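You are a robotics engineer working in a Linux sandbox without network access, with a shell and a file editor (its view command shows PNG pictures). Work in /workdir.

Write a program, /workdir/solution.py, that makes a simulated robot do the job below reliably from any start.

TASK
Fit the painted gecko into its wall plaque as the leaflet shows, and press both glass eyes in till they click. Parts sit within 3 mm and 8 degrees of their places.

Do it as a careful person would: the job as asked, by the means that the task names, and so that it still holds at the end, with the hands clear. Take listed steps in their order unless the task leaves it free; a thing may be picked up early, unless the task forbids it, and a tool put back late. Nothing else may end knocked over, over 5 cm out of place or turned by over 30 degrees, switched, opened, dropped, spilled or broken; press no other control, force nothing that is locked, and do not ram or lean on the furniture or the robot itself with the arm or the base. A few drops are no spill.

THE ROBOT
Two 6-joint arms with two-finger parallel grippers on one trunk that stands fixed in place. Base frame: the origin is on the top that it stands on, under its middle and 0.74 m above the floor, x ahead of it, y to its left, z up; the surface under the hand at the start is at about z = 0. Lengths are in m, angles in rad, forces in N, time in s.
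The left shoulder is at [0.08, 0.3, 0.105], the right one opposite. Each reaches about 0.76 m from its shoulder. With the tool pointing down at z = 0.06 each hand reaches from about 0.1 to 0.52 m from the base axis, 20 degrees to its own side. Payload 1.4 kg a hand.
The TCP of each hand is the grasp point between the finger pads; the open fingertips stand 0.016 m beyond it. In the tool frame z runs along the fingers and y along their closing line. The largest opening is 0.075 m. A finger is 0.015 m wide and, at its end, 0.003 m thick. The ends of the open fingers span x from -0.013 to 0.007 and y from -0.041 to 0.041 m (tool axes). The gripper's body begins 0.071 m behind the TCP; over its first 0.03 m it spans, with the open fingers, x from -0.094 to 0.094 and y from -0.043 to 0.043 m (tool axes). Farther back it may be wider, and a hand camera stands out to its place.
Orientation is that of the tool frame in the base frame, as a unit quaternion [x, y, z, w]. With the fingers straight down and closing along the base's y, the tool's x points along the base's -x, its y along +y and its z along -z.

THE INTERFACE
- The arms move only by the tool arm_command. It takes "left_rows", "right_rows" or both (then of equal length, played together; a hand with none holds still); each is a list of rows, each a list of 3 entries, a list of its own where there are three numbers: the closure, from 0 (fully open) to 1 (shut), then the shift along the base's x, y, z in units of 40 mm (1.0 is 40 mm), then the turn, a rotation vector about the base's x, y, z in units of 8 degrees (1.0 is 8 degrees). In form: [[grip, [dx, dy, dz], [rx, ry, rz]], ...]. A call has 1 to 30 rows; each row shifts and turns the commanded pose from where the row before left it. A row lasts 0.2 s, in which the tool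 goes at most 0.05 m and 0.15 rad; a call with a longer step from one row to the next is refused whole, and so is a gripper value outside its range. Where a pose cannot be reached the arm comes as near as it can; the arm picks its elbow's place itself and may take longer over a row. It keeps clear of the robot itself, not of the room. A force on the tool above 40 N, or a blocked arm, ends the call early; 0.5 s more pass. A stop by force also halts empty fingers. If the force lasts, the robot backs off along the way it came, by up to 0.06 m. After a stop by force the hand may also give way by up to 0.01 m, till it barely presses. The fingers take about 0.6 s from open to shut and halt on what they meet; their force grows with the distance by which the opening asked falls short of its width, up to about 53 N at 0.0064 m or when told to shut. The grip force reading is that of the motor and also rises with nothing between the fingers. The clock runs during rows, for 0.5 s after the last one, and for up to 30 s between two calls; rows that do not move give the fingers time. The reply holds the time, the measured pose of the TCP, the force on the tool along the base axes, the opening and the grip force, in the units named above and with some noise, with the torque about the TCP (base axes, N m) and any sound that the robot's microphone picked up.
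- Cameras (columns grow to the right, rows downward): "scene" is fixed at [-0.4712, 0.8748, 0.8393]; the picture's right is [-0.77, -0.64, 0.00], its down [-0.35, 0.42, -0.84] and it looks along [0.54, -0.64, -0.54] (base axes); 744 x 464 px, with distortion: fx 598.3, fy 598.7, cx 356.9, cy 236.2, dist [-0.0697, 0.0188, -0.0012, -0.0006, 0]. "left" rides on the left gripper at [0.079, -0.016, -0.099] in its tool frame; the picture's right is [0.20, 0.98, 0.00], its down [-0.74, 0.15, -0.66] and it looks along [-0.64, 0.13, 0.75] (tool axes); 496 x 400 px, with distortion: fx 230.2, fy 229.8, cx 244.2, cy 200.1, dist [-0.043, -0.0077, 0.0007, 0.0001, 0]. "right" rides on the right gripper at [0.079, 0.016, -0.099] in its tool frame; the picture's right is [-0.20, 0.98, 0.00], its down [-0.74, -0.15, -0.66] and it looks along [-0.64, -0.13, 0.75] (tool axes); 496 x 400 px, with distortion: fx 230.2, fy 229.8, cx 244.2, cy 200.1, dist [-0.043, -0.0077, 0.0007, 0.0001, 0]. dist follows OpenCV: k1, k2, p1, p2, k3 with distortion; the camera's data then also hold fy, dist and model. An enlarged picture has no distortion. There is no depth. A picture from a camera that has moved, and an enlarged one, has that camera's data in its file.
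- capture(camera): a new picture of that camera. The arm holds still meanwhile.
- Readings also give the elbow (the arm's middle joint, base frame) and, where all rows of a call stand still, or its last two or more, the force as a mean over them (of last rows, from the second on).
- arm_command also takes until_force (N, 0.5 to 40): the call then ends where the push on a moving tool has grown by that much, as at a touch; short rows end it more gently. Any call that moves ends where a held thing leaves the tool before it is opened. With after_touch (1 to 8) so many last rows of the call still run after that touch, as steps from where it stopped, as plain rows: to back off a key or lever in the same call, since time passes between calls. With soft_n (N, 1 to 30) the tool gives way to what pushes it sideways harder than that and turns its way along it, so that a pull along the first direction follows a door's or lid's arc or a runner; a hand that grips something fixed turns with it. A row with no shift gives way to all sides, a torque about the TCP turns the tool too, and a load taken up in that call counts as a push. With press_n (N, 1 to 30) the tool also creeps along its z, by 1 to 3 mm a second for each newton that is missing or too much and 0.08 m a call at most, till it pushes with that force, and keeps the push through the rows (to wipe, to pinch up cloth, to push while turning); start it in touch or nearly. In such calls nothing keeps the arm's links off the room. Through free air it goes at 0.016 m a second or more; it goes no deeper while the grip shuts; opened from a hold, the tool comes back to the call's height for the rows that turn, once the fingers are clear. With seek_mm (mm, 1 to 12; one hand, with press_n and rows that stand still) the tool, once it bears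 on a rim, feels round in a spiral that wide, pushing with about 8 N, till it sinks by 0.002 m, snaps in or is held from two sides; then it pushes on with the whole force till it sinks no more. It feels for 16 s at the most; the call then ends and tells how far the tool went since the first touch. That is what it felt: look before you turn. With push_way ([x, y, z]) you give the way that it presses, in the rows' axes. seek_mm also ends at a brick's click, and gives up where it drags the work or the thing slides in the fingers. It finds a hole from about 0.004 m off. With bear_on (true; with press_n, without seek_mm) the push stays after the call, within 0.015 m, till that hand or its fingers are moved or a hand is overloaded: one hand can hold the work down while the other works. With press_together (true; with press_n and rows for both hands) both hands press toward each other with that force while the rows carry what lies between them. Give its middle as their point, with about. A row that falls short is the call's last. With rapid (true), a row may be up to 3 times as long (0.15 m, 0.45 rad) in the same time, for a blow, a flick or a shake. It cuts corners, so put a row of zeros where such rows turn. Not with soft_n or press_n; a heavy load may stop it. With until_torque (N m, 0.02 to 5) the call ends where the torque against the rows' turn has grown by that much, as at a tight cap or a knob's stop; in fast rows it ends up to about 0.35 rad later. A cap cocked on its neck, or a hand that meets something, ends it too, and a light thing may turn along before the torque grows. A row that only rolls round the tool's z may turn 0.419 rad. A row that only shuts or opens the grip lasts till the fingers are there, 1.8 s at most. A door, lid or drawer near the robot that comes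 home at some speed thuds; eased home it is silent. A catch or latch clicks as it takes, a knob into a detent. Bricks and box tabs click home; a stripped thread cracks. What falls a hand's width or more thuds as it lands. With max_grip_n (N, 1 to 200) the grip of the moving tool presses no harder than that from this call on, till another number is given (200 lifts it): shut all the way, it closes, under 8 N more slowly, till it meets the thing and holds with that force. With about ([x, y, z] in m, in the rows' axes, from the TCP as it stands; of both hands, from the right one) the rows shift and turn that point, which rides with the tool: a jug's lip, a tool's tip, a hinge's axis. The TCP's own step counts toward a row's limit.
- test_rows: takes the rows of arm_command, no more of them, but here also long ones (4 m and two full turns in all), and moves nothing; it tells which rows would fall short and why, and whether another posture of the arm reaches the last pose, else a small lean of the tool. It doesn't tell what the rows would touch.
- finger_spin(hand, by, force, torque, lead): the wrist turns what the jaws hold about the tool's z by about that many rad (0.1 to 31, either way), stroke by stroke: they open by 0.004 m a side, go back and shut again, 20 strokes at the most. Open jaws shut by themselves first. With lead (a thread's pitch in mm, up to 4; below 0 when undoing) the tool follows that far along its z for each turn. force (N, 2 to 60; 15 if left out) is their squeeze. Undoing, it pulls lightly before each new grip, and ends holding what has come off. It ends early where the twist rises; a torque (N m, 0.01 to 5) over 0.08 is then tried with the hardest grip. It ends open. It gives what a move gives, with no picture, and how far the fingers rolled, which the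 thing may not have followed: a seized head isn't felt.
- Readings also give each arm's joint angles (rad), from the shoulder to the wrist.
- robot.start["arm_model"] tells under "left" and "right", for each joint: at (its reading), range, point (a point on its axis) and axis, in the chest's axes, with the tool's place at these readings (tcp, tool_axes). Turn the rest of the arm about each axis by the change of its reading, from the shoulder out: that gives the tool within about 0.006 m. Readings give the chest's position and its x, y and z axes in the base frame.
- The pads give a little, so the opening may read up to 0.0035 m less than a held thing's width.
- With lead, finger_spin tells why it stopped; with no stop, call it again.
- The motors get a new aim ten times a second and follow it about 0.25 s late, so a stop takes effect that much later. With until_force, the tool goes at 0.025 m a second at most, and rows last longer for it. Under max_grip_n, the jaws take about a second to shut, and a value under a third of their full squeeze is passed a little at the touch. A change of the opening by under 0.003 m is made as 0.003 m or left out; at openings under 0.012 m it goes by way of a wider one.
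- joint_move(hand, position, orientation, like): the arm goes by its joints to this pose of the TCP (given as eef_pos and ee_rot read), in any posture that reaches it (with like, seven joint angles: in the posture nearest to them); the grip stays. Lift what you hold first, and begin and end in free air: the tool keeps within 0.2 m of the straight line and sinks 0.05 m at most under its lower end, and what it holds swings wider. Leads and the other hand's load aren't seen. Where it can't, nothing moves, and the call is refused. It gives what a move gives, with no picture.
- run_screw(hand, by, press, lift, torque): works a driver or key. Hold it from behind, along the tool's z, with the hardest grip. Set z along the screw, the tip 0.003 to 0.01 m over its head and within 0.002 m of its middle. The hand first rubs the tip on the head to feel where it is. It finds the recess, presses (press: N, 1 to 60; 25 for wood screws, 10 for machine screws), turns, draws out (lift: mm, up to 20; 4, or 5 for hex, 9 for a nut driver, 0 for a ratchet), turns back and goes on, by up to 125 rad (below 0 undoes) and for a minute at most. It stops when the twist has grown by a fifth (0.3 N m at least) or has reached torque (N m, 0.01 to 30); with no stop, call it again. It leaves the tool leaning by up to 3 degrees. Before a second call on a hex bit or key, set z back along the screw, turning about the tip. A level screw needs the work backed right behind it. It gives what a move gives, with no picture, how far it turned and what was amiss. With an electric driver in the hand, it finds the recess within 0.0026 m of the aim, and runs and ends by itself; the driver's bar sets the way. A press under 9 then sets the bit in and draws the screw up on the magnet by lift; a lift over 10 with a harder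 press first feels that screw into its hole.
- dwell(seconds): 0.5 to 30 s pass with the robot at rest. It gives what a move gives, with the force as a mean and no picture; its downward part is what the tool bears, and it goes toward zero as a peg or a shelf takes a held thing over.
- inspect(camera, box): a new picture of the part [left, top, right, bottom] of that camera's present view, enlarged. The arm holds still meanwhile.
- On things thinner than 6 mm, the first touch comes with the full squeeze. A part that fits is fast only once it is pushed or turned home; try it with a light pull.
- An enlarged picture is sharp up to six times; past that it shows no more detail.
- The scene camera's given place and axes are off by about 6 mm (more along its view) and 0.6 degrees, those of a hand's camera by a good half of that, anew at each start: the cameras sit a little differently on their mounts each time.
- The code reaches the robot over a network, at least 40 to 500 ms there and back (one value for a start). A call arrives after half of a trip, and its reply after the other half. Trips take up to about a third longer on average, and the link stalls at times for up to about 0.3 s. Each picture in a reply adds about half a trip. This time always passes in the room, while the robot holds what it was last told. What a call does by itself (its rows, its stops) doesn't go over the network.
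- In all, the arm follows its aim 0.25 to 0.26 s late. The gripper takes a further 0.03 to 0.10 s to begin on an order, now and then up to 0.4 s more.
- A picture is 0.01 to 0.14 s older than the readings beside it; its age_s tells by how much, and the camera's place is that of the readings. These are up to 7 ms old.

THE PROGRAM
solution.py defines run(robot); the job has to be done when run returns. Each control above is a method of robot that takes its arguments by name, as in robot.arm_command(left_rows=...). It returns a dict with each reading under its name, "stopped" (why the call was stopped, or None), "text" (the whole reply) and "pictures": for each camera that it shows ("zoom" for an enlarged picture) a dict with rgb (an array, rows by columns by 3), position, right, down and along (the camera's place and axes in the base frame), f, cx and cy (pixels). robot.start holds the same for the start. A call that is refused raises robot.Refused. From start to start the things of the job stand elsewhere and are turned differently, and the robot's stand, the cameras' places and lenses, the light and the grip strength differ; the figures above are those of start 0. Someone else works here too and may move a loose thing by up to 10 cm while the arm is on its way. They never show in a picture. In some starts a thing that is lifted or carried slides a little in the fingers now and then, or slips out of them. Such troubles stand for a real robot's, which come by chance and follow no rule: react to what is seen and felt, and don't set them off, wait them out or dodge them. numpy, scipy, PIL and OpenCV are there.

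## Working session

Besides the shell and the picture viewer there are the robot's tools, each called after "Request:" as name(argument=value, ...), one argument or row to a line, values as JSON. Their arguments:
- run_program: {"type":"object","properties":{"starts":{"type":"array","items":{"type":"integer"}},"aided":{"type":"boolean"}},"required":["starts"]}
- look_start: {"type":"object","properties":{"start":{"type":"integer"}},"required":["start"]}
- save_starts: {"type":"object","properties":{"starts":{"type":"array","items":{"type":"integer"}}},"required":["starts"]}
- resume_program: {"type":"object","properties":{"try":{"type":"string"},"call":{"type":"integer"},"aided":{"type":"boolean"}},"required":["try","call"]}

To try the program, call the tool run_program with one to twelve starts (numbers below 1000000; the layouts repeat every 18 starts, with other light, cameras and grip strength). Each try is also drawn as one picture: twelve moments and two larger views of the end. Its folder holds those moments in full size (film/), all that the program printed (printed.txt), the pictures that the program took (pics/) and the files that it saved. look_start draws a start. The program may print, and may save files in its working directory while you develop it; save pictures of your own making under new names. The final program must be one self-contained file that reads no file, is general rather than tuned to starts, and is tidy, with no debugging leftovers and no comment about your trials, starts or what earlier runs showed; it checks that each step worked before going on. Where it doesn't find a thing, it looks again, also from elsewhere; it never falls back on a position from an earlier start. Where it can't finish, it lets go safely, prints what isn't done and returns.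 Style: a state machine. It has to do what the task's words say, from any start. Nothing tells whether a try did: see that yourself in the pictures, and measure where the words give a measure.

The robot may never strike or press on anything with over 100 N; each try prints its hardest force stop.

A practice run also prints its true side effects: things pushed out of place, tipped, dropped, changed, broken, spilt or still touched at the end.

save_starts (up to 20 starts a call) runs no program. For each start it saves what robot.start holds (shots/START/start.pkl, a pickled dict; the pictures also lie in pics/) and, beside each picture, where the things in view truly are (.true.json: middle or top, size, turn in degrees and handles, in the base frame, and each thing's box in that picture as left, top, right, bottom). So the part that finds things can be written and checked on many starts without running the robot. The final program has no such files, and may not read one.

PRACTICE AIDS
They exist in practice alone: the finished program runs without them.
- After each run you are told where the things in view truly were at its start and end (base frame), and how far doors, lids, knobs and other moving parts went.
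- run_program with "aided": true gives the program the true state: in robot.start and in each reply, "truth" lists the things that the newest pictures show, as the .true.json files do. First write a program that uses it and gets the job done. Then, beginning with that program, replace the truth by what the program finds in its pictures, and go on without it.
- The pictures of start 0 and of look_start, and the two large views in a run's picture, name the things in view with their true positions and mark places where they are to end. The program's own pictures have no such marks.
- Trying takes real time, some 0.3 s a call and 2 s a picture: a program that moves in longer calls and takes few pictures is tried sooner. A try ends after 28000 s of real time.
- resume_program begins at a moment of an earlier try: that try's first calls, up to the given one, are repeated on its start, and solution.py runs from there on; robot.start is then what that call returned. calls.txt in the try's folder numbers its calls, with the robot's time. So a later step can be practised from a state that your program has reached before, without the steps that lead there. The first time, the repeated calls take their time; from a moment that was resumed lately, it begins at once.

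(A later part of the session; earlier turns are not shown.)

```bash
cd /workdir; cat dev/build.py dev/x_cap.py dev/devlayer.py
```

```text
"""build.py [final | dev [extra.py] [state.pkl]]"""
import sys,glob,base64,re
src=''.join(open(f).read() for f in sorted(glob.glob('/workdir/src/*.py')))
if sys.argv[1]=='final':
    src=''.join(l for l in src.splitlines(True) if not l.rstrip().endswith('# DEV'))
else:
    src+=open('/workdir/dev/devlayer.py').read()
    for a in sys.argv[2:]:
        if a.endswith('.py'): src+='\n'+open(a).read()
        else: src+='\nRESUME=%r\n'%base64.b64encode(open(a,'rb').read()).decode()
compile(src,'solution.py','exec');open('/workdir/solution.py','w').write(src);print(len(src.splitlines()),'lines',len(src),'bytes')
DEV['stop']=lambda job: DEV['n']>1500
Eye.propped=False


# ---- dev layer
import pickle, time, io, os, base64, traceback, zlib
np.set_printoptions(precision=4, suppress=True, linewidth=200)
MM = np.array([1e3] * 3 + [1 / DEG] * 3)
RESUME = None
DEV = dict(n=0, pics=0, log=[], out=None, job=None, t=0, truth=None, stop=None, k=0)
LONG={'body':'gecko body','head':'gecko head','thick tail':'thick tail piece','curled tail':'curled tail piece'}
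def _s(a):
    if isinstance(a, (list, tuple)) and len(a) and isinstance(a[0], (float, np.floating)): a = np.array(a)
    if isinstance(a, np.ndarray) and a.dtype.kind == 'f':
        return '[' + ' '.join(('%.4f' if abs(a).max() < .7 and len(a.ravel()) == 3 else '%.2f') % v for v in a.ravel()) + ']'
    if isinstance(a, (list, tuple)): return '[' + ' '.join(_s(v) for v in a) + ']'
    return '%.4f' % a if isinstance(a, (float, np.floating)) else str(a)
def note(*a, loud=False):
    line = '%d t%.0f ' % (DEV['n'], DEV['t']) + ' '.join(_s(v) for v in a)
    if loud: print(line)
    if DEV['out']: DEV['out'].write(line + '\n'); DEV['out'].flush()
def describe(m):
    return '%s %s c%.1f lean%.0f w%.0f gap%.0f' % (m.hand.name, 'final' if m.final else 'stop(%.2f,%.2f)' % tuple(m.goal[:2, 3]) if m.goal is not None else 'none', m.cost, np.arcsin(m.pick[2, 0]) / DEG if m.pick is not None else 0, m.grip.width * 1e3, m.gap * 1e3)
def show(view, thing, fit, text=''):
    if not DEV['out']: return
    if not hasattr(view, 'im'):
        view.im = view.rgb[:, :, ::-1].astype(np.uint8).copy(); view.lines = 0; DEV['k'] += 1; view.file = 'dbg/%03d_c%d' % (DEV['k'], DEV['n'])
        pickle.dump(dict(pose=view.pose, pic=view.number, hidden=np.packbits(view.hidden), others=np.packbits(view.others)), open(view.file + '.pkl', 'wb'))
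        cv2.drawContours(view.im, cv2.findContours(view.hidden, cv2.RETR_LIST, cv2.CHAIN_APPROX_SIMPLE)[0], -1, (0, 0, 255), 1)
    name = getattr(thing, 'name', 'plaque' if thing else '')
    M = fit.M if fit else None if thing is None or thing.pose is None else inv(view.pose) @ thing.pose
    line = lambda p, c: cv2.polylines(view.im, [np.rint(p * 8).astype(np.int32)], True, c if fit else (0, 255, 255), 1, cv2.LINE_AA, 3)
    if M is not None:
        if isinstance(thing, Eye):
            for P in (GLASS, PEG, PUPIL): line(cv2.convexHull(view.pixels(apply(M, P)).astype(np.float32)), (255, 0, 0))
        elif isinstance(thing, Part): line(view.pixels(apply(M, at_height(thing.outline, HALF))), (255, 0, 255))
        else: line(view.pixels(apply(M, at_height(RECESS, HALF))), (255, 255, 0))
    label = '%s %s %s' % (name, _s(np.array(fit.shares, float)[:2]) if fit else 'NONE', text); view.lines += 1
    cv2.putText(view.im, label, (3, 16 + 16 * view.lines), 0, .5, (255, 0, 0), 1, cv2.LINE_AA)
    cv2.imwrite(view.file + '.jpg', view.im)
    W = view.pose @ M if M is not None else None
    note('  saw' if fit else '  MISS', view.file[4:7], label, *([W[:3, 3], 'yaw %.1f tilt %.1f' % (yaw_of(W) / DEG, tilt_of(W) / DEG), fit.counts[:3]] if fit else []))
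_init = View.__init__
def _view_init(self, picture):
    _init(self, picture); self.number = DEV['pics']
View.__init__ = _view_init
class Recorder:
    def __init__(s, robot): s.robot, s.start, s.Refused = robot, robot.start, robot.Refused
    def __getattr__(s, name):
        def call(**kw):
            r = getattr(s.robot, name)(**kw); DEV['n'] += 1; DEV['t'] = r.get('time_s', DEV['t'])
            if name in ('capture', 'inspect'): DEV['pics'] += 1
            if 'truth' in r: DEV['truth'] = r['truth']
            DEV['log'].append(dict(n=DEV['n'], name=name, kw=kw, reply={k: v for k, v in r.items() if k != 'pictures'}))
            heard = [l for l in r['text'].split('\n') if 'heard' in l.lower()]
            if heard: note('HEARD', heard, loud=True)
            return r
        return call
class Pick(pickle.Pickler):
    def persistent_id(s, o):
        if isinstance(o, type) and globals().get(o.__name__) is o and o.__module__ == Job.__module__: return o.__name__
        if isinstance(o, Recorder): return 'robot'
        if isinstance(o, np.ndarray) and o.size > 60000: return 'none'
class Unpick(pickle.Unpickler):
    def persistent_load(s, k): return DEV.get('robot') if k == 'robot' else None if k == 'none' else globals()[k]
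def checkpoint(job):
    note('==', job.state.name, getattr(job.thing, 'name', ''))
    if not DEV['out']: return
    b = io.BytesIO(); Pick(b).dump((job, DEV['n'])); open('state/%04d_%s.pkl' % (DEV['n'], job.state.name), 'wb').write(zlib.compress(b.getvalue()))
    if DEV['stop'] and DEV['stop'](job): raise StopIteration
def dev_run(robot):
    os.makedirs('dbg', exist_ok=True); os.makedirs('state', exist_ok=True); DEV['out'] = open('log.txt', 'w'); t0 = time.time()
    rec = DEV['robot'] = Recorder(robot)
    try:
        if RESUME:
            job, DEV['n'] = Unpick(io.BytesIO(zlib.decompress(base64.b64decode(RESUME)))).load()
        else: job = Job(rec)
        DEV['job'] = job
        globals().get('experiment', Job.run)(job)
    except StopIteration: pass
    except Exception:
        note(traceback.format_exc(), loud=True)
    pickle.dump(DEV['log'], open('log.pkl', 'wb'))
    w = DEV['job'].world
    note('end: calls', DEV['n'], 'pics', DEV['pics'], 'real %.0f' % (time.time() - t0), 'attempts', [DEV['job'].attempts[t] for t in w.things()], loud=True)
    note('errors', *[h.errors[k:k+6] * (MM if k else 1 / DEG) for h in w.hands for k in (0, 6, 12)], 'leaflet', None if w.leaflet is None else w.leaflet[:3, 3], 'boards', [b[:3, 3] for b in w.boards])
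def report(w):
    T = DEV['robot'].start.get('truth')
    note('furniture', None if w.leaflet is None else w.leaflet[:3, 3], [np.r_[b[:2, 3] * 1e3, yaw_of(b) / DEG] for b in w.boards], 'plaque', w.plaque.pose[:3, 3], yaw_of(w.plaque.pose) / DEG)
    for t in w.things(): note('  known', t.name, None if t.pose is None else t.pose[:3, 3], None if t.pose is None else round(tilt_of(t.pose) / DEG))
```

```bash
cd /workdir; cat src/j_world.py src/i_plan.py
```

```text
# --------------------------------------------------------------------------------------
# What is known about the table, and how it is found out
# --------------------------------------------------------------------------------------

LEVELS = np.array([0, BOARD, 2 * HALF, BOARD + 2 * HALF])  # that something can lie on
LOOKING_PLACES = [(0.3, 0.3), (0.18, 0.15), (0.45, 0.2), (0.5, 0.42), (0.25, 0.48), (0.42, 0.03)]  # y outward


class World:
    def __init__(self, link):
        self.hands = [Hand(link, "left"), Hand(link, "right")]
        self.scene = Scene(link, self.hands)
        self.parts = [Part(name) for name in SHAPES]
        self.head = self.parts[1]
        self.eyes = [Eye(), Eye()]
        self.plaque = Plaque(self.parts)
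        self.calibration = None
        self.leaflet, self.boards = None, []
        self.holders = []  # where an eye has stood
        self.suspects = []  # where there is paint, but no part was recognised
        self.setbacks = []  # hands and poses of the tool that did not work, and the cost of trying again
        self.overviews = []  # the wide pictures from before anything was moved

    def things(self):
        return self.parts + self.eyes

    # Getting about

    def go(self, hand, tool, beyond=()):
        """Bring a hand to a pose in free air, provided that it could go on to the poses beyond."""
        routes = Terrain(self, without=hand.held).routes(hand, hand.joints_for(tool))
        onward = [hand.joints_for(T) for T in beyond]
        route = next((route for route in itertools.islice(routes, 4) if hand.may_sweep(route + onward)), None)
        note("go", hand.name, tool[:3, 3], route and len(route))  # DEV
        if route is None:
            self.setbacks += [(hand, T, 20) for T in beyond]
            return False
        if not hand.sweep(route):
            self.setbacks += [(hand, T, 3) for T in beyond]
            hand.rise(0.02)
            return False
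        return True

    def park(self, hand):
        for _ in range(3):
            if apart(hand.tool(), hand.parking)[0] < 0.04 or self.go(hand, hand.parking):
                return True
            hand.rise(0.03)
        return False

    def travel(self, hand, tool, beyond=()):
        """Go to a pose with the other hand out of the way."""
        return all(self.park(other) for other in self.hands if other is not hand) and self.go(hand, tool, beyond)

    def visit(self, point, count, distance=0.2, hands=None):
        """Go to viewpoints round a point, one after the other, and yield the hand at each."""
        terrain = Terrain(self)
        for hand in hands or sorted(self.hands, key=lambda hand: norm(hand.tool()[:3, 3] - point)):
            tools = terrain.viewpoints(hand, point, distance)
            tools = tools if len(tools) else terrain.viewpoints(hand, point, distance + 0.08)
            for tool in spread_out(hand, tools, count + 4):
                if count and self.travel(hand, tool):
                    count -= 1
                    yield hand

    # Looking

    def look(self, camera, points=None, margin=0.02, at=None):
        """A picture in which the known things are marked, but for the one looked at."""
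        view = camera.look(points, margin)
        for thing in self.things():
            if thing is not at and thing.pose is not None and all(thing is not hand.held for hand in self.hands):
                thing.hide(view, view.hidden if thing in self.eyes else view.others, inv(view.pose) @ thing.pose)
        return view

    def without_leaflet(self, view):
        """Mask the leaflet, for the parts that are printed on it."""
        if self.leaflet is not None:
            view.hidden = view.hidden | leaflet_mask(view, self.leaflet, 0.03)
        return view

    def within_reach(self, point):
        return point[0] > 0.03 and min(norm(point - hand.base) for hand in self.hands) < 0.68

    def find_furniture(self):
        for view in self.overviews:
            view.camera.locate(view)
        leaflet = find_leaflet(self.overviews)
        self.leaflet = self.leaflet if leaflet is None else leaflet
        self.boards = find_boards(self.overviews, self.leaflet) or self.boards

    def find_plaque(self, view):
        """The plaque's fit in a picture of the whole table, wherever it lies."""
        fit = None
        if self.plaque.pose is not None:
            fit = self.plaque.follow(view, inv(view.pose) @ self.plaque.pose, 0.02, (0.03,) * 3 + (0.06,) * 3)
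        return fit or self.plaque.recognise(view)

    def place_plaque(self, T):
        """Take a new pose for the plaque, and carry along what is fitted."""
        self.plaque.pose = flat_pose(*T[:2, 3], HALF, yaw_of(T))
        for part in self.plaque.seated():
            part.pose = self.plaque.pose @ part.seat
        for eye in self.eyes:
            if eye.seat is not None and self.head.seat is not None:
                eye.pose = self.head.pose @ eye.seat

    def sight_part(self, part, view, fit):
        T = view.pose @ fit.M
        if view.camera is self.scene:
            level = 0.013 if tilt_of(T) < 45 * DEG else 0.015
            T[:3, 3] = view.on_level(view.shows(T[:3, 3]), level)
        elif tilt_of(T) < 2 * DEG and not self.in_the_way(part):
            level = Terrain(self).ground[Terrain.cells(T[:3, 3])] + HALF
            if abs(T[2, 3] - level) < 0.005:
                self.calibration.add(view, fit.M, flat_pose(*T[:2, 3], level, yaw_of(T)))
                T = view.pose @ fit.M
        part.pose = levelled(T) if tilt_of(T) < 3 * DEG else T
        self.suspects = [point for point in self.suspects if norm(point - T[:3, 3]) > part.radius + 0.02]
        show(view, part, fit)  # DEV

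    def sight_eye(self, eye, view, fit):
        """A picture tells the way to an eye better than its distance: use its height and other views."""
        T = view.pose @ fit.M
        middle = apply(T, EYE_MIDDLE)
        ray = middle - view.pose[:3, 3]
        along = np.outer(unit(ray), unit(ray))
        scatter = (np.eye(3) - along) * view.camera.accuracy ** 2 + along * (0.04 * norm(ray)) ** 2
        eye.sightings = [(point, other) for point, other in eye.sightings[-3:]
                         if (point - middle) @ np.linalg.solve(scatter + other, point - middle) < 20]
        eye.sightings.append((middle, scatter))
        scatter = np.linalg.inv(sum(np.linalg.inv(other) for _, other in eye.sightings))
        height = (scatter @ sum(np.linalg.solve(other, point) for point, other in eye.sightings))[2]
        standing = tilt_of(T) < 45 * DEG
        levels = np.array([HOLDER_TOP, LEVELS[-1]]) if standing else LEVELS
        spots = np.array([view.on_level(view.shows(middle), level + (0.005 if standing else EYE_RADIUS))
                          for level in levels])
        ground = Terrain(self, without=eye).exact[Terrain.cells(spots)]
        odds = (spots[:, 2] - height) ** 2 / (scatter[2, 2] + 1e-6)
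        odds += 5 * (abs(np.maximum(ground, HOLDER_TOP * standing) - levels) > 0.003)
        axes = np.eye(3) if standing else rot_z(np.arctan2(-T[1, 2], -T[0, 2])) @ Eye.resting[:3, :3]
        eye.propped |= view.camera is not self.scene and tilt_of(T) > PROPPED
        eye.pose = pose(axes, spots[odds.argmin()] - axes @ EYE_MIDDLE)
        if standing and odds.argmin() == 0:
            self.holders.append(eye.pose[:3, 3])
        for socket in self.free_sockets() if standing and self.head.seat is not None else ():
            if norm((apply(self.head.pose, socket) - eye.pose[:3, 3])[:2]) < 0.004:
                self.seat_eye(eye, socket)
        show(view, eye, fit, "height %.4f" % height)  # DEV

    def seat_eye(self, eye, socket):
        eye.seat = pose(position=socket + 0.0014 * UP)
        eye.pose = self.head.pose @ eye.seat

    def measure(self, hand, thing):
        """Look closely where a thing is thought to be. False if it is not there."""
        view = self.look(hand, apply(thing.pose, thing.corners), 0.02, at=thing)
        fit = thing.follow(view, inv(view.pose) @ thing.pose)
        if fit:
            (self.sight_eye if isinstance(thing, Eye) else self.sight_part)(thing, view, fit)
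        else:  # DEV
            show(view, thing, None)  # DEV
        return fit is not None

    def scan(self, camera):
        """Take a wide picture, and enlarge what in it may be a part or an eye not yet known there."""
        overview = self.look(camera)
        wide = self.without_leaflet(copy.copy(overview))
        for patch in green_patches(wide):
            middle = patch.mean(0)
            if not self.within_reach(middle):
                continue
            view = self.without_leaflet(camera.look(patch, 0.025))
            dots, explained = painted_dots(view), False
            for part in self.parts:
                fit = part.recognise(view, dots) if part.seat is None else None
                if fit:
                    self.sight_part(part, view, fit)
                    explained |= norm(part.pose[:3, 3] - middle) < part.radius
            if not explained and all(norm(point - middle) > 0.03 for point in self.suspects):
                self.suspects.append(middle)
                show(view, None, None, "suspect %s" % middle)  # DEV
        for point in [point for point in amber_spots(wide) if self.within_reach(point)][:5]:
            eye = next((eye for eye in self.eyes if eye.pose is None), None)
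            if eye is None or self.eye_near(point, 0.02):
                continue
            view = self.without_leaflet(camera.look(point[None], 0.03))
            fit = eye.recognise(view, point)
            if fit and not self.eye_near(view.on_level(view.pixels(apply(fit.M, EYE_MIDDLE)), 0.015), 0.02):
                self.sight_eye(eye, view, fit)
            else:  # DEV
                show(view, None, None, "no eye %s" % point)  # DEV
        if all(part.pose is not None for part in self.parts):
            self.suspects = []
        return overview

    def eye_near(self, point, distance):
        return any(eye.pose is not None and norm((eye.pose[:3, 3] - point)[:2]) < distance for eye in self.eyes)

    def outlooks(self, last):
        """Yield cameras at ever more places: round a thing's last place, then all over the table."""
        if last is not None:
            yield from self.visit(last, 2, 0.24)
        for hand in self.hands:
            self.park(hand)
        yield self.scene
        for point in list(self.suspects):
            yield from self.visit(point, 4)
        for count in (1, 3):
            for (x, y), hand in itertools.product(LOOKING_PLACES, self.hands):
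                yield from self.visit(np.array([x, y * hand.side, 0]), count, 0.26, [hand])

    def search(self, thing):
        """Scan till a thing that is not where it was thought to be is found."""
        last = None if thing.pose is None else thing.pose[:3, 3] * (1, 1, 0)
        thing.pose = thing.seat = None
        for camera in self.outlooks(last):
            self.scan(camera)
            if thing.pose is not None:
                return True
        return False

    def search_plaque(self):
        for camera in self.outlooks(None if self.plaque.pose is None else self.plaque.pose[:3, 3]):
            view = camera.look()
            fit = self.find_plaque(view)
            show(view, self.plaque, fit)  # DEV
            if fit:
                T = view.pose @ fit.M
                self.place_plaque(pose(T[:3, :3], view.on_level(view.shows(T[:3, 3]), HALF)))
                return True
        return False

    def measure_plaque(self, hand, view):
        """The plaque's pose as a hand's enlarged picture shows it, or else as a wide one does."""
        fit = self.plaque.follow(view, inv(view.pose) @ self.plaque.pose)
        show(view, self.plaque, fit)  # DEV
        if fit is None:
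            view = hand.look()
            fit = self.find_plaque(view)
            show(view, self.plaque, fit)  # DEV
        if fit is None:
            return None
        self.place_plaque(view.pose @ fit.M)
        return view.pose @ fit.M

    def measure_held(self, hand, margin, *places):
        """Take a picture round what a hand holds and its places; measure how it lies in the fingers."""
        poses = np.array([hand.tool() @ hand.hold, *places])
        view = self.look(hand, apply(poses, hand.held.corners).reshape(-1, 3), margin)
        fit = hand.held.follow_held(view, inv(hand.mount) @ hand.hold)
        show(view, hand.held, fit)  # DEV
        if fit:
            note("hold change", untwist(inv(hand.hold) @ hand.mount @ fit.M) * MM)  # DEV
            hand.hold = hand.mount @ fit.M
        hand.held.pose = hand.tool() @ hand.hold
        hand.held.hide(view, view.hidden, inv(hand.mount) @ hand.hold)
        return view

    def check_part(self, hand, part):
        """Measure whether a part lies in its place. False if the picture does not tell."""
        view = self.look(hand, apply(part.pose, part.corners), 0.035, at=part)
        fit = part.follow(view, inv(view.pose) @ part.pose)
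        if fit is None:
            show(view, part, fit)  # DEV
            return False
        part.seat = None
        self.sight_part(part, view, fit)
        if apart(part.pose, self.plaque.pose @ part.place)[0] > 0.03:
            return True
        part.hide(view, view.others, fit.M)
        plaque = self.measure_plaque(hand, view)
        if plaque is None:
            return False
        seat = inv(plaque) @ view.pose @ fit.M
        offset = inv(part.place) @ seat
        note("SEAT", part.name, untwist(offset) * MM)  # DEV
        if norm(offset[:2, 3]) < 0.002 and apply(offset, part.sole)[:, 2].max() < 0.0025:
            part.seat = flat_pose(*seat[:2, 3], BOARD, yaw_of(seat))
            self.place_plaque(plaque)
        return True

    def check_eye(self, hand, eye):
        """Measure how deep an eye is in its socket. False if the picture does not show it there."""
        view = self.look(hand, apply(eye.pose, eye.corners), 0.03, at=eye)
        bare = view.hidden.copy()
        eye.hide(view, view.hidden, inv(view.pose) @ eye.pose)
        head = self.head.follow(view, inv(view.pose) @ self.head.pose)
        show(view, self.head, head)  # DEV
        if head is None:
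            return False
        view.hidden = bare
        socket = head.M @ pose(position=(*eye.seat[:2, 3], HALF))
        fit = eye.follow_seated(view, socket)
        show(view, eye, fit)  # DEV
        if fit is None:
            return False
        offset = inv(socket) @ fit.M
        note("EYE", untwist(offset) * MM, fit.counts, fit.shares)  # DEV
        eye.seat[2, 3] = HALF + offset[2, 3]
        eye.pose = self.head.pose @ eye.seat
        return True

    def check(self, thing, hand):
        """Measure how a thing sits, from where a hand is or else from other sides."""
        check = self.check_eye if thing in self.eyes else self.check_part
        return next((hand for hand in itertools.chain([hand], self.visit(thing.pose[:3, 3], 3, 0.18))
                     if check(hand, thing)), None)

    def in_the_way(self, thing):
        """Whether a loose thing lies on the plaque's recess."""
        return thing.pose is not None and thing.seat is None and (
            depth_inside(RECESS, apply(inv(self.plaque.pose) @ thing.pose, thing.corners)[:, :2]).max() > -0.006)

    def free_sockets(self):
        taken = [eye.seat[:2, 3] for eye in self.eyes if eye.seat is not None]
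        return SOCKETS[[all(norm(socket[:2] - spot) > 0.005 for spot in taken) for socket in SOCKETS]]


# --------------------------------------------------------------------------------------
# Which hand takes a thing how, and where it can put it
# --------------------------------------------------------------------------------------

PAD = np.linspace(*np.linspace(FINGER[:2, 0], FINGER[:2, 3], 30, axis=1), 50).reshape(-1, 3)
GAPS = (0.001, 0.003, 0.005, 0.007, 0.009)  # between a pad and what it is about to take
DETOUR = 2.0  # the cost of setting a thing down on its way


@dataclass
class Grip:
    """The tool's pose in a thing's frame, and how awkward it is to carry and to fit it so."""
    tool: np.ndarray
    width: float
    cost: float
    fitting_cost: float = 0.0


@dataclass
class Move:
    """A hand takes a thing at the tool's pose pick and brings the thing to the pose goal."""
    cost: float
    hand: Hand
    grip: Grip
    goal: np.ndarray
    final: bool
    pick: np.ndarray = None
    gap: float = 0.0


def pinch(lean, depth):
    """The tool's pose with the pads round the origin, reaching so far under it."""
    axes = DOWN @ rot_y(lean)
    pad = PAD @ axes.T
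    low = pad[:, 2].min()
    return pose(axes, (-pad[pad[:, 2] < low + depth, 0].mean(), 0, -depth - low))


def part_grips(part):
    grips = []
    for rank, (x, y, angle, width) in enumerate(millimetres(GRIPS[part.name])):
        for flip, lean, depth in itertools.product((-90, 90), (-36, -24, -12, 0, 12, 24), (0.0085, 0.006)):
            tool = flat_pose(x, y, HALF, (1000 * angle + flip) * DEG) @ pinch(lean * DEG, depth)
            cost = 0.3 * ((lean + 4) / 20) ** 2 + 0.3 * rank + 0.6 * (depth < 0.008)
            grips.append(Grip(tool, width, cost, 0.5 * rank))
    return grips


def face_grips(part):
    """For a part that stands on its side: across its faces, at its highest point."""
    rim = apply(part.pose, at_height(part.rim, 0))
    top, facing = rim[rim[:, 2] > rim[:, 2].max() - 0.002], np.arctan2(*part.pose[1::-1, 2])
    top = top[norm(top - part.pose[:3, 3]).argmin()]
    return [Grip(inv(part.pose) @ flat_pose(*top, facing + flip * DEG) @ pinch(lean * DEG, 0.01), 2 * HALF,
                 0.3 * (lean / 20) ** 2, np.inf) for flip in (-90, 90) for lean in (-24, -12, 0, 12)]


def nearly_lying(part):
    """The pose on the table from which a part that stands on its side falls face up."""
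    normal = part.pose[:3, 2]
    T = pose(swing(normal, unit(unit(normal * (1, 1, 0)) + 1.4 * UP)) @ part.pose[:3, :3])
    return raised(T, -apply(T, part.corners)[:, 2].min())


def eye_grips(eye):
    """From above when it stands; when it lies, from above or so aslant that it can be stood up."""
    width = 2 * EYE_RADIUS
    grips = [Grip(raised(pinch(lean * DEG, 0.007), 0.008), width, 0.3 * (lean / 20) ** 2) for lean in (-24, -12, 0, 12)]
    for flip in (0, np.pi):
        def lying(lean):
            return inv(Eye.resting) @ flat_pose(-0.004, 0, 0.009, flip) @ pinch(lean * DEG, 0.008)

        grips += [Grip(lying(lean), width, 0.3 * (lean / 24) ** 2, np.inf) for lean in range(-48, 25, 12)]
        for lean in (34, 37, 40, 43) if flip else (-43, -46, -49):
            tool = lying(lean)
            tool = raised(tool, -0.0025 - apply(tool, PAD)[:, 2].min())
            grips.append(Grip(tool, width, 0.0 if flip else 1.0, np.inf if eye.propped else 0))
    return grips


class Planner:
    """Weighs the ways to bring one thing to one of its seats, or else nearer to that."""

    def __init__(self, world, thing, seats):
        self.world, self.thing, self.seats = world, thing, seats
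        self.terrain = Terrain(world, without=thing)
        if isinstance(thing, Eye):
            self.grips, self.resting = eye_grips(thing), thing.resting
        elif tilt_of(thing.pose) > 60 * DEG:
            self.grips, self.resting = face_grips(thing), nearly_lying(thing)
        else:
            self.grips, self.resting = part_grips(thing), thing.resting

    def stance(self, hand, tools):
        """The cost of the tool's poses for the arm and for the gripper's body."""
        leeway = np.minimum(hand.leeway(tools), hand.leeway(raised(tools, HOVER)))
        costs = np.where(leeway > 0.03, 0.03 / np.maximum(leeway - 0.02, 0.01), np.inf)
        within = np.isfinite(costs)
        room = self.terrain.headroom(self.terrain.wide, tools[within], HOUSING)
        costs[within] += np.where(room > 0.003, 0.003 / np.maximum(room, 0.003), np.inf)
        for failed_hand, tool, cost in self.world.setbacks:
            if failed_hand is hand:
                costs += cost * (norm(tools[:, :3, 3] - tool[:3, 3]) < 0.02) * (norm(rotvec(inv(tool) @ tools)) < 0.15)
        return costs

    def gap(self, tools, width):
        """How far the fingers can open beside a thing at each of the tool's poses."""
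        free = [self.terrain.headroom(self.terrain.exact, tools, finger_points(width + 2 * gap)) > -0.002
                for gap in GAPS]
        return np.r_[0, GAPS][np.cumprod(free, 0).sum(0)]

    def fitting(self, hand, grip):
        """The cost of the best seat with a grip, and that seat."""
        if not len(self.seats):
            return np.inf, None
        tools = self.seats @ grip.tool
        costs = self.stance(hand, tools) + grip.fitting_cost
        costs += np.interp(norm(tools[:, :3, 3] - hand.base), (0.4, 0.47, 0.54), (0, 0.8, 4))  # a long arm is unsteady
        if np.isfinite(costs).any():
            costs += np.interp(self.gap(raised(tools, 0.003), grip.width), (0, 0.001, 0.005), (6, 1.5, 0))
        return costs.min(), self.seats[costs.argmin()]

    @cached_property
    def stops(self):
        """Poses for the thing on free, level ground, and the cost of the way on from each."""
        spots = at_height(grid(np.arange(0.16, 0.5, 0.02), np.arange(-0.5, 0.51, 0.02)), 0)
        disc = at_height(filled((self.thing.radius + 0.015) * circle(16), 0.005), 0)
        cells = self.terrain.cells(spots[:, None] + disc)
        spots[:, 2] = self.terrain.ground[cells].min(1)
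        free = (self.terrain.exact[cells].max(1) < spots[:, 2] + 0.001) & (spots[:, 2] < BOARD + 0.001)
        for holder in self.world.holders:
            free &= norm(spots - holder) > self.thing.radius + 0.075
        for hand in self.world.hands:
            free &= norm(spots - hand.base) > 0.19
        stops = (pose(position=spots[free])[:, None] @ yaws(18) @ self.resting).reshape(-1, 4, 4)
        onward = np.full(len(stops), 8.0) + 10 * norm(stops[:, :2, 3] - self.world.plaque.pose[:2, 3])
        for hand in self.world.hands:
            costs = [self.fitting(hand, grip)[0] + grip.cost for grip in self.grips]
            for k in np.argsort(costs)[:6]:
                if np.isfinite(costs[k]):
                    onward = np.minimum(onward, costs[k] + self.stance(hand, stops @ self.grips[k].tool))
        return stops, onward

    def stopping(self, hand, grip):
        """The cost of the best stop with a grip, and that stop."""
        stops, onward = self.stops
        costs = DETOUR + onward + self.stance(hand, stops @ grip.tool)
        costs += norm(stops[:, :2, 3] - self.thing.pose[:2, 3])
        return costs.min(), stops[costs.argmin()]

    def onward(self, hand, grip, may_stop=True):
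        cost, goal = self.fitting(hand, grip)
        move = Move(cost, hand, grip, goal, True)
        if may_stop and cost > DETOUR + 1:
            cost, goal = self.stopping(hand, grip)
            move = min(move, Move(cost, hand, grip, goal, False), key=lambda move: move.cost)
        return move

    def picks(self):
        """The ways to take the thing where it is, the easiest first."""
        picks = []
        for hand, grip in itertools.product(self.world.hands, self.grips):
            tools = self.thing.alike() @ grip.tool
            costs = self.stance(hand, tools) + grip.cost
            if np.isfinite(costs).any():
                gaps = self.gap(tools, grip.width)
                costs += np.interp(gaps, (0, 0.001, 0.003, 0.005, 0.009), (9, 5, 2, 0.6, 0))
                costs += 0.3 * norm(rotvec(inv(hand.tool()) @ tools)).clip(0, 0.5)
                best = costs.argmin()
                picks.append((costs[best], hand, grip, tools[best], np.clip(gaps[best] - 0.002, 0.0025, 0.007)))
        return sorted(picks, key=lambda pick: pick[0])

    def pressing(self):
        """The hand and the tool's pose for pushing on a seated eye with the shut fingertips."""
        axes = DOWN @ rot_y(np.array([5, -7]) * DEG)
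        tips = pose(axes, EYE_TOP * UP - axes @ FINGERTIP)
        tools = (self.thing.pose @ yaws(24)[:, None] @ tips).reshape(-1, 4, 4)
        costs = np.array([self.stance(hand, tools) + np.tile([0, 0.5], 24)
                          + 0.1 * np.nan_to_num(norm(hand.joints_for(tools) - hand.joints()))
                          for hand in self.world.hands])
        which, best = np.unravel_index(costs.argmin(), costs.shape)
        return self.world.hands[which], tools[best]

    def plan(self):
        """The best move, or None."""
        picks, moves = self.picks(), []
        for may_stop, options in ((False, picks), (True, picks[:12])):
            for cost, hand, grip, tool, gap in options:
                if all(move.cost > cost + may_stop * (DETOUR + 1) for move in moves):
                    move = self.onward(hand, grip, may_stop)
                    move.cost, move.pick, move.gap = move.cost + cost, tool, gap
                    moves.append(move)
        return min((move for move in moves if np.isfinite(move.cost)), key=lambda move: move.cost, default=None)
```

```bash
cd /workdir; python3 dev/build.py dev dev/x_cap.py
```

```text
2425 lines 120470 bytes
```

Request:
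run_program(
  starts=[0,3,4,5],
  aided=true,
)

```text
start 0: the program ran to its end; ended at 599 s after 436 calls; force stops 0; side effects: none; picture: runs/016_start0/film.png
truly, at the start (base frame, m): gecko plaque middle [0.325, -0.056, 0.008], turned -91.0 degrees; gecko body middle [0.383, 0.351, 0.018], turned -159.0 degrees; gecko head middle [0.175, -0.214, 0.008], turned -130.0 degrees; thick tail piece middle [0.251, -0.444, 0.018], turned -141.0 degrees; curled tail piece middle [0.24, 0.282, 0.018], turned 66.0 degrees; right front leg middle [0.42, -0.377, 0.018], turned -9.0 degrees; left front leg middle [0.335, 0.204, 0.018], turned -105.0 degrees; right hind leg middle [0.458, 0.26, 0.014], turned -96.0 degrees; left hind leg middle [0.299, -0.304, 0.018], turned -60.0 degrees; glass eye middle [0.41, 0.225, 0.021], turned -90.0 degrees; glass eye middle [0.279, 0.397, 0.006], turned -8.0 degrees; left gecko board middle [0.31, 0.245, 0.009], turned -90.0 degrees; right gecko board middle [0.306, -0.343, 0.005], turned -90.0 degrees; gecko leaflet middle [0.565, -0.034, 0.133], turned -91.0 degrees
truly, at the end (base frame, m): gecko plaque middle [0.325, -0.056, 0.008], turned -91.0 degrees; gecko body middle [0.324, -0.024, 0.018], turned -91.0 degrees; thick tail piece middle [0.329, -0.12, 0.018], turned -89.0 degrees; curled tail piece middle [0.287, -0.158, 0.024], turned -91.0 degrees; right front leg middle [0.42, -0.377, 0.018], turned -9.0 degrees; left front leg middle [0.335, 0.204, 0.018], turned -105.0 degrees; right hind leg middle [0.458, 0.26, 0.014], turned -96.0 degrees; left hind leg middle [0.299, -0.304, 0.018], turned -60.0 degrees; glass eye middle [0.41, 0.225, 0.021], turned -90.0 degrees; glass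 eye middle [0.279, 0.397, 0.006], turned -8.0 degrees; right gecko board middle [0.306, -0.343, 0.005], turned -90.0 degrees; left gecko board middle [0.31, 0.245, 0.009], turned -90.0 degrees
84 t124 REGAIN body 0.0000
119 t171 TAPS body left 2
184 t254 TAPS head left 1
218 t304 TAPS thick tail right 2
250 t353 TAPS curled tail left 3
279 t397 REGAIN curled tail 0.0113
289 t409 REGAIN curled tail 0.0113
299 t420 REGAIN curled tail 0.0113
331 t463 REGAIN curled tail 0.0113
339 t471 REGAIN curled tail 0.0113
347 t480 REGAIN curled tail 0.0113
381 t523 REGAIN curled tail 0.0113
389 t532 REGAIN curled tail 0.0113
397 t540 REGAIN curled tail 0.0113
427 t579 REGAIN curled tail 0.0113
Stopped. Not fitted: curled tail, left front leg, right front leg, left hind leg, right hind leg, eye, eye
436 t598 end: calls 436 pics 151 real 582 attempts [3 3 1 15 0 0 0 0 0 0]

start 3: the program ran to its end; ended at 212 s after 210 calls; force stops 0; side effects: none; picture: runs/016_start3/film.png
truly, at the start (base frame, m): gecko plaque middle [0.375, -0.057, 0.008], turned -89.0 degrees; gecko body middle [0.493, 0.282, 0.018], turned 176.0 degrees; gecko head middle [0.516, -0.452, 0.008], turned 65.0 degrees; thick tail piece middle [0.235, -0.404, 0.018], turned -122.0 degrees; curled tail piece middle [0.244, 0.293, 0.018], turned 4.0 degrees; right front leg middle [0.198, -0.313, 0.008], turned -59.0 degrees; left front leg middle [0.385, 0.204, 0.018], turned -105.0 degrees; right hind leg middle [0.253, 0.388, 0.008], turned -51.0 degrees; left hind leg middle [0.353, -0.306, 0.018], turned -60.0 degrees; glass eye middle [0.46, 0.225, 0.021], turned -90.0 degrees; glass eye middle [0.304, 0.184, 0.016], turned 64.0 degrees; left gecko board middle [0.36,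 0.245, 0.009], turned -90.0 degrees; right gecko board middle [0.36, -0.345, 0.005], turned -90.0 degrees; gecko leaflet middle [0.633, -0.039, 0.133], turned -90.0 degrees
truly, at the end (base frame, m): gecko plaque middle [0.375, -0.057, 0.008], turned -89.0 degrees; gecko body middle [0.373, -0.026, 0.018], turned -89.0 degrees; gecko head middle [0.544, -0.383, 0.008], turned 100.0 degrees; thick tail piece middle [0.233, -0.402, 0.018], turned -122.0 degrees; curled tail piece middle [0.244, 0.293, 0.018], turned 4.0 degrees; right front leg middle [0.198, -0.313, 0.008], turned -59.0 degrees; left front leg middle [0.385, 0.204, 0.018], turned -105.0 degrees; right hind leg middle [0.253, 0.388, 0.008], turned -51.0 degrees; left hind leg middle [0.351, -0.305, 0.018], turned -60.0 degrees; glass eye middle [0.46, 0.225, 0.021], turned -90.0 degrees; glass eye middle [0.304, 0.184, 0.016], turned 64.0 degrees; right gecko board middle [0.358, -0.343, 0.005], turned -90.0 degrees; left gecko board middle [0.36, 0.245, 0.009], turned -90.0 degrees
124 t140 TAPS body right 3
Stopped. Not fitted: head, thick tail, curled tail, left front leg, right front leg, left hind leg, right hind leg, eye, eye
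210 t212 end: calls 210 pics 77 real 223 attempts [2 15 0 0 0 0 0 0 0 0]

start 4: the program ran to its end; ended at 1189 s after 837 calls; force stops 0; side effects: none; picture: runs/016_start4/film.png
truly, at the start (base frame, m): gecko plaque middle [0.37, 0.0, 0.008], turned -90.0 degrees; gecko body middle [0.356, 0.396, 0.018], turned 98.0 degrees; gecko head middle [0.189, -0.352, 0.008], turned -135.0 degrees; thick tail piece middle [0.449, -0.202, 0.018], turned -3.0 degrees; curled tail piece middle [0.304, 0.263, 0.018], turned 101.0 degrees; right front leg middle [0.352, -0.369, 0.018], turned -164.0 degrees; left front leg middle [0.385, 0.254, 0.018], turned -105.0 degrees; right hind leg middle [0.274, 0.394, 0.018], turned -91.0 degrees; left hind leg middle [0.353, -0.256, 0.018], turned -60.0 degrees; glass eye middle [0.46, 0.275, 0.021], turned -90.0 degrees; glass eye middle [0.442, 0.17, 0.006], turned -31.0 degrees; right gecko board middle [0.36, -0.295, 0.005], turned -90.0 degrees; left gecko board middle [0.36, 0.295, 0.009], turned -90.0 degrees; gecko leaflet middle [0.614, 0.014, 0.133], turned -93.0 degrees
truly, at the end (base frame, m): gecko plaque middle [0.37, 0.0, 0.008], turned -90.0 degrees; gecko body middle [0.368, 0.03, 0.018], turned -90.0 degrees; gecko head middle [0.377, 0.11, 0.018], turned -91.0 degrees; thick tail piece middle [0.374, -0.066, 0.018], turned -89.0 degrees; curled tail piece middle [0.334, -0.097, 0.018], turned -90.0 degrees; right front leg middle [0.416, 0.068, 0.018], turned -90.0 degrees; left front leg middle [0.329, 0.087, 0.018], turned -90.0 degrees; right hind leg middle [0.419, -0.01, 0.018], turned -90.0 degrees; left hind leg middle [0.329, -0.02, 0.018], turned -89.0 degrees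; glass eye middle [0.389, 0.11, 0.029], turned -16.0 degrees; glass eye middle [0.368, 0.11, 0.029], turned -122.0 degrees; right gecko board middle [0.36, -0.295, 0.005], turned -90.0 degrees; left gecko board middle [0.361, 0.295, 0.009], turned -89.0 degrees
3.11 7.41]
509 t730 PEG left [2.75 0.81] at [2.54 0.87 8.34] to [3.32 1.03 7.43]
512 t734 PEG left [0.75 2.77] at [0.64 3.01 8.74] to [1.51 2.30 7.68]
513 t736 REGAIN eye 0.0108
525 t751 PEG left [0.38 0.32] at [0.59 0.24 9.17] to [1.36 -0.31 7.23]
528 t755 PEG left [1.53 1.29] at [1.80 0.90 9.77] to [1.33 0.48 6.95]
531 t760 PEG left [-0.99 -0.84] at [-0.59 -0.74 9.70] to [-0.84 -1.27 7.71]
534 t764 PEG left [1.51 -0.55] at [1.81 -0.10 9.63] to [1.30 -0.74 7.15]
544 t778 PEG left [-0.29 1.59] at [-0.77 1.54 8.71] to [0.41 1.28 7.12]
547 t782 PEG left [0.14 -1.71] at [0.01 -2.26 9.42] to [0.85 -3.48 8.64]
550 t787 PEG left [-1.67 0.42] at [-1.97 -0.09 8.86] to [-1.25 -0.56 7.59]
553 t791 PEG left [2.67 2.26] at [2.70 2.14 9.12] to [2.81 0.65 8.22]
558 t798 PEG left [-2.29 -1.94] at [-2.58 -1.64 9.58] to [-1.56 -3.38 8.23]
561 t802 PEG left [2.81 0.54] at [3.24 0.22 8.86] to [3.15 -0.33 7.96]
568 t812 PEG left [1.01 2.68] at [0.74 2.83 8.94] to [0.82 1.51 8.08]
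569 t814 REGAIN eye 0.0108
583 t830 PEG left [0.41 0.29] at [0.26 0.33 8.57] to [0.62 -0.01 8.15]
586 t835 PEG left [1.63 1.16] at [1.91 1.06 9.21] to [1.07 0.22 7.42]
589 t839 PEG left [-1.06 -0.76] at [-1.24 -0.27 8.52] to [-0.35 -0.43 7.35]
594 t846 PEG left [1.46 -0.67] at [1.80 -1.08 8.66] to [1.68 -0.98 6.68]
597 t850 PEG left [-0.16 1.60] at [0.05 1.93 8.48] to [0.28 1.27 7.24]
607 t864 PEG left [0.00 -1.72] at [-0.14 -1.44 8.80] to [0.04 -2.30 8.10]
614 t874 PEG left [-1.63 0.56] at [-2.04 0.41 9.06] to [-0.93 -1.20 6.95]
624 t887 PEG left [2.85 2.03] at [2.88 1.75 8.52] to [2.74 1.30 7.56]
627 t892 PEG left [-2.44 -1.74] at [-2.32 -1.81 9.17] to [-2.24 -2.57 8.03]
630 t896 PEG left [2.85 0.31] at [2.48 0.35 8.78] to [3.17 -0.96 7.84]
633 t901 PEG left [1.22 2.59] at [1.35 2.87 9.18] to [1.31 1.60 7.63]
634 t902 REGAIN eye 0.0108
660 t945 ground [0.6898 -0.3514 0.2803] [-0.80 -1.50 4.30]
675 t967 PEG left [-0.48 -0.12] at [-0.23 0.05 8.97] to [0.18 -0.25 3.58]
689 t989 HEARD [heard: snap]
689 t989 pressed 16 [-0.35 -0.70 -2.82] [0.40 1.50 13.90] True
789 t1127 PEG left [-0.50 -0.05] at [-0.66 0.55 8.84] to [0.12 0.19 5.57]
794 t1134 PEG left [-1.99 -0.20] at [-1.80 -0.60 9.37] to [-0.57 -1.10 5.64]
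798 t1140 PEG left [1.29 0.13] at [1.20 0.03 10.20] to [3.11 0.16 1.16]
812 t1162 HEARD [heard: snap]
812 t1162 pressed 16 [0.65 -0.64 -3.83] [1.30 2.30 12.90] True
The gecko is in its plaque and both eyes are pressed home.
837 t1189 end: calls 837 pics 280 real 1386 attempts [1 2 2 2 1 1 2 2 6 8]

start 5: the program ran to its end; ended at 206 s after 219 calls; force stops 0; side effects: none; picture: runs/016_start5/film.png
truly, at the start (base frame, m): gecko plaque middle [0.302, 0.012, 0.008], turned -94.0 degrees; gecko body middle [0.384, 0.425, 0.015], turned -82.0 degrees; gecko head middle [0.408, -0.271, 0.018], turned -111.0 degrees; thick tail piece middle [0.233, -0.407, 0.017], turned 92.0 degrees; curled tail piece middle [0.158, 0.222, 0.014], turned -75.0 degrees; right front leg middle [0.307, -0.4, 0.018], turned 106.0 degrees; left front leg middle [0.335, 0.254, 0.018], turned -105.0 degrees; right hind leg middle [0.173, 0.386, 0.015], turned 56.0 degrees; left hind leg middle [0.303, -0.256, 0.018], turned -60.0 degrees; glass eye middle [0.41, 0.275, 0.021], turned -90.0 degrees; glass eye middle [0.441, -0.024, 0.006], turned 109.0 degrees; left gecko board middle [0.31, 0.295, 0.009], turned -90.0 degrees; right gecko board middle [0.31, -0.295, 0.005], turned -90.0 degrees; gecko leaflet middle [0.567, 0.035, 0.133], turned -91.0 degrees
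truly, at the end (base frame, m): gecko plaque middle [0.302, 0.012, 0.008], turned -94.0 degrees; gecko body middle [0.302, 0.043, 0.018], turned -94.0 degrees; gecko head middle [0.316, 0.123, 0.018], turned -94.0 degrees; thick tail piece middle [0.301, -0.053, 0.018], turned -94.0 degrees; curled tail piece middle [0.158, 0.222, 0.014], turned -75.0 degrees; right front leg middle [0.307, -0.4, 0.018], turned 106.0 degrees; left front leg middle [0.335, 0.254, 0.018], turned -105.0 degrees; right hind leg middle [0.172, 0.386, 0.015], turned 57.0 degrees; left hind leg middle [0.303, -0.256, 0.018], turned -60.0 degrees; glass eye middle [0.41, 0.275, 0.021], turned -90.0 degrees; glass eye middle [0.441, -0.024, 0.006], turned 109.0 degrees; left gecko board middle [0.31, 0.295, 0.009], turned -90.0 degrees; right gecko board middle [0.31, -0.295, 0.005], turned -90.0 degrees
103 t105 TAPS body left 2
130 t138 TAPS head right 1
155 t169 TAPS thick tail right 1
Stopped. Not fitted: curled tail, left front leg, right front leg, left hind leg, right hind leg, eye, eye
219 t206 end: calls 219 pics 92 real 237 attempts [1 1 1 15 0 0 0 0 0 0]
```

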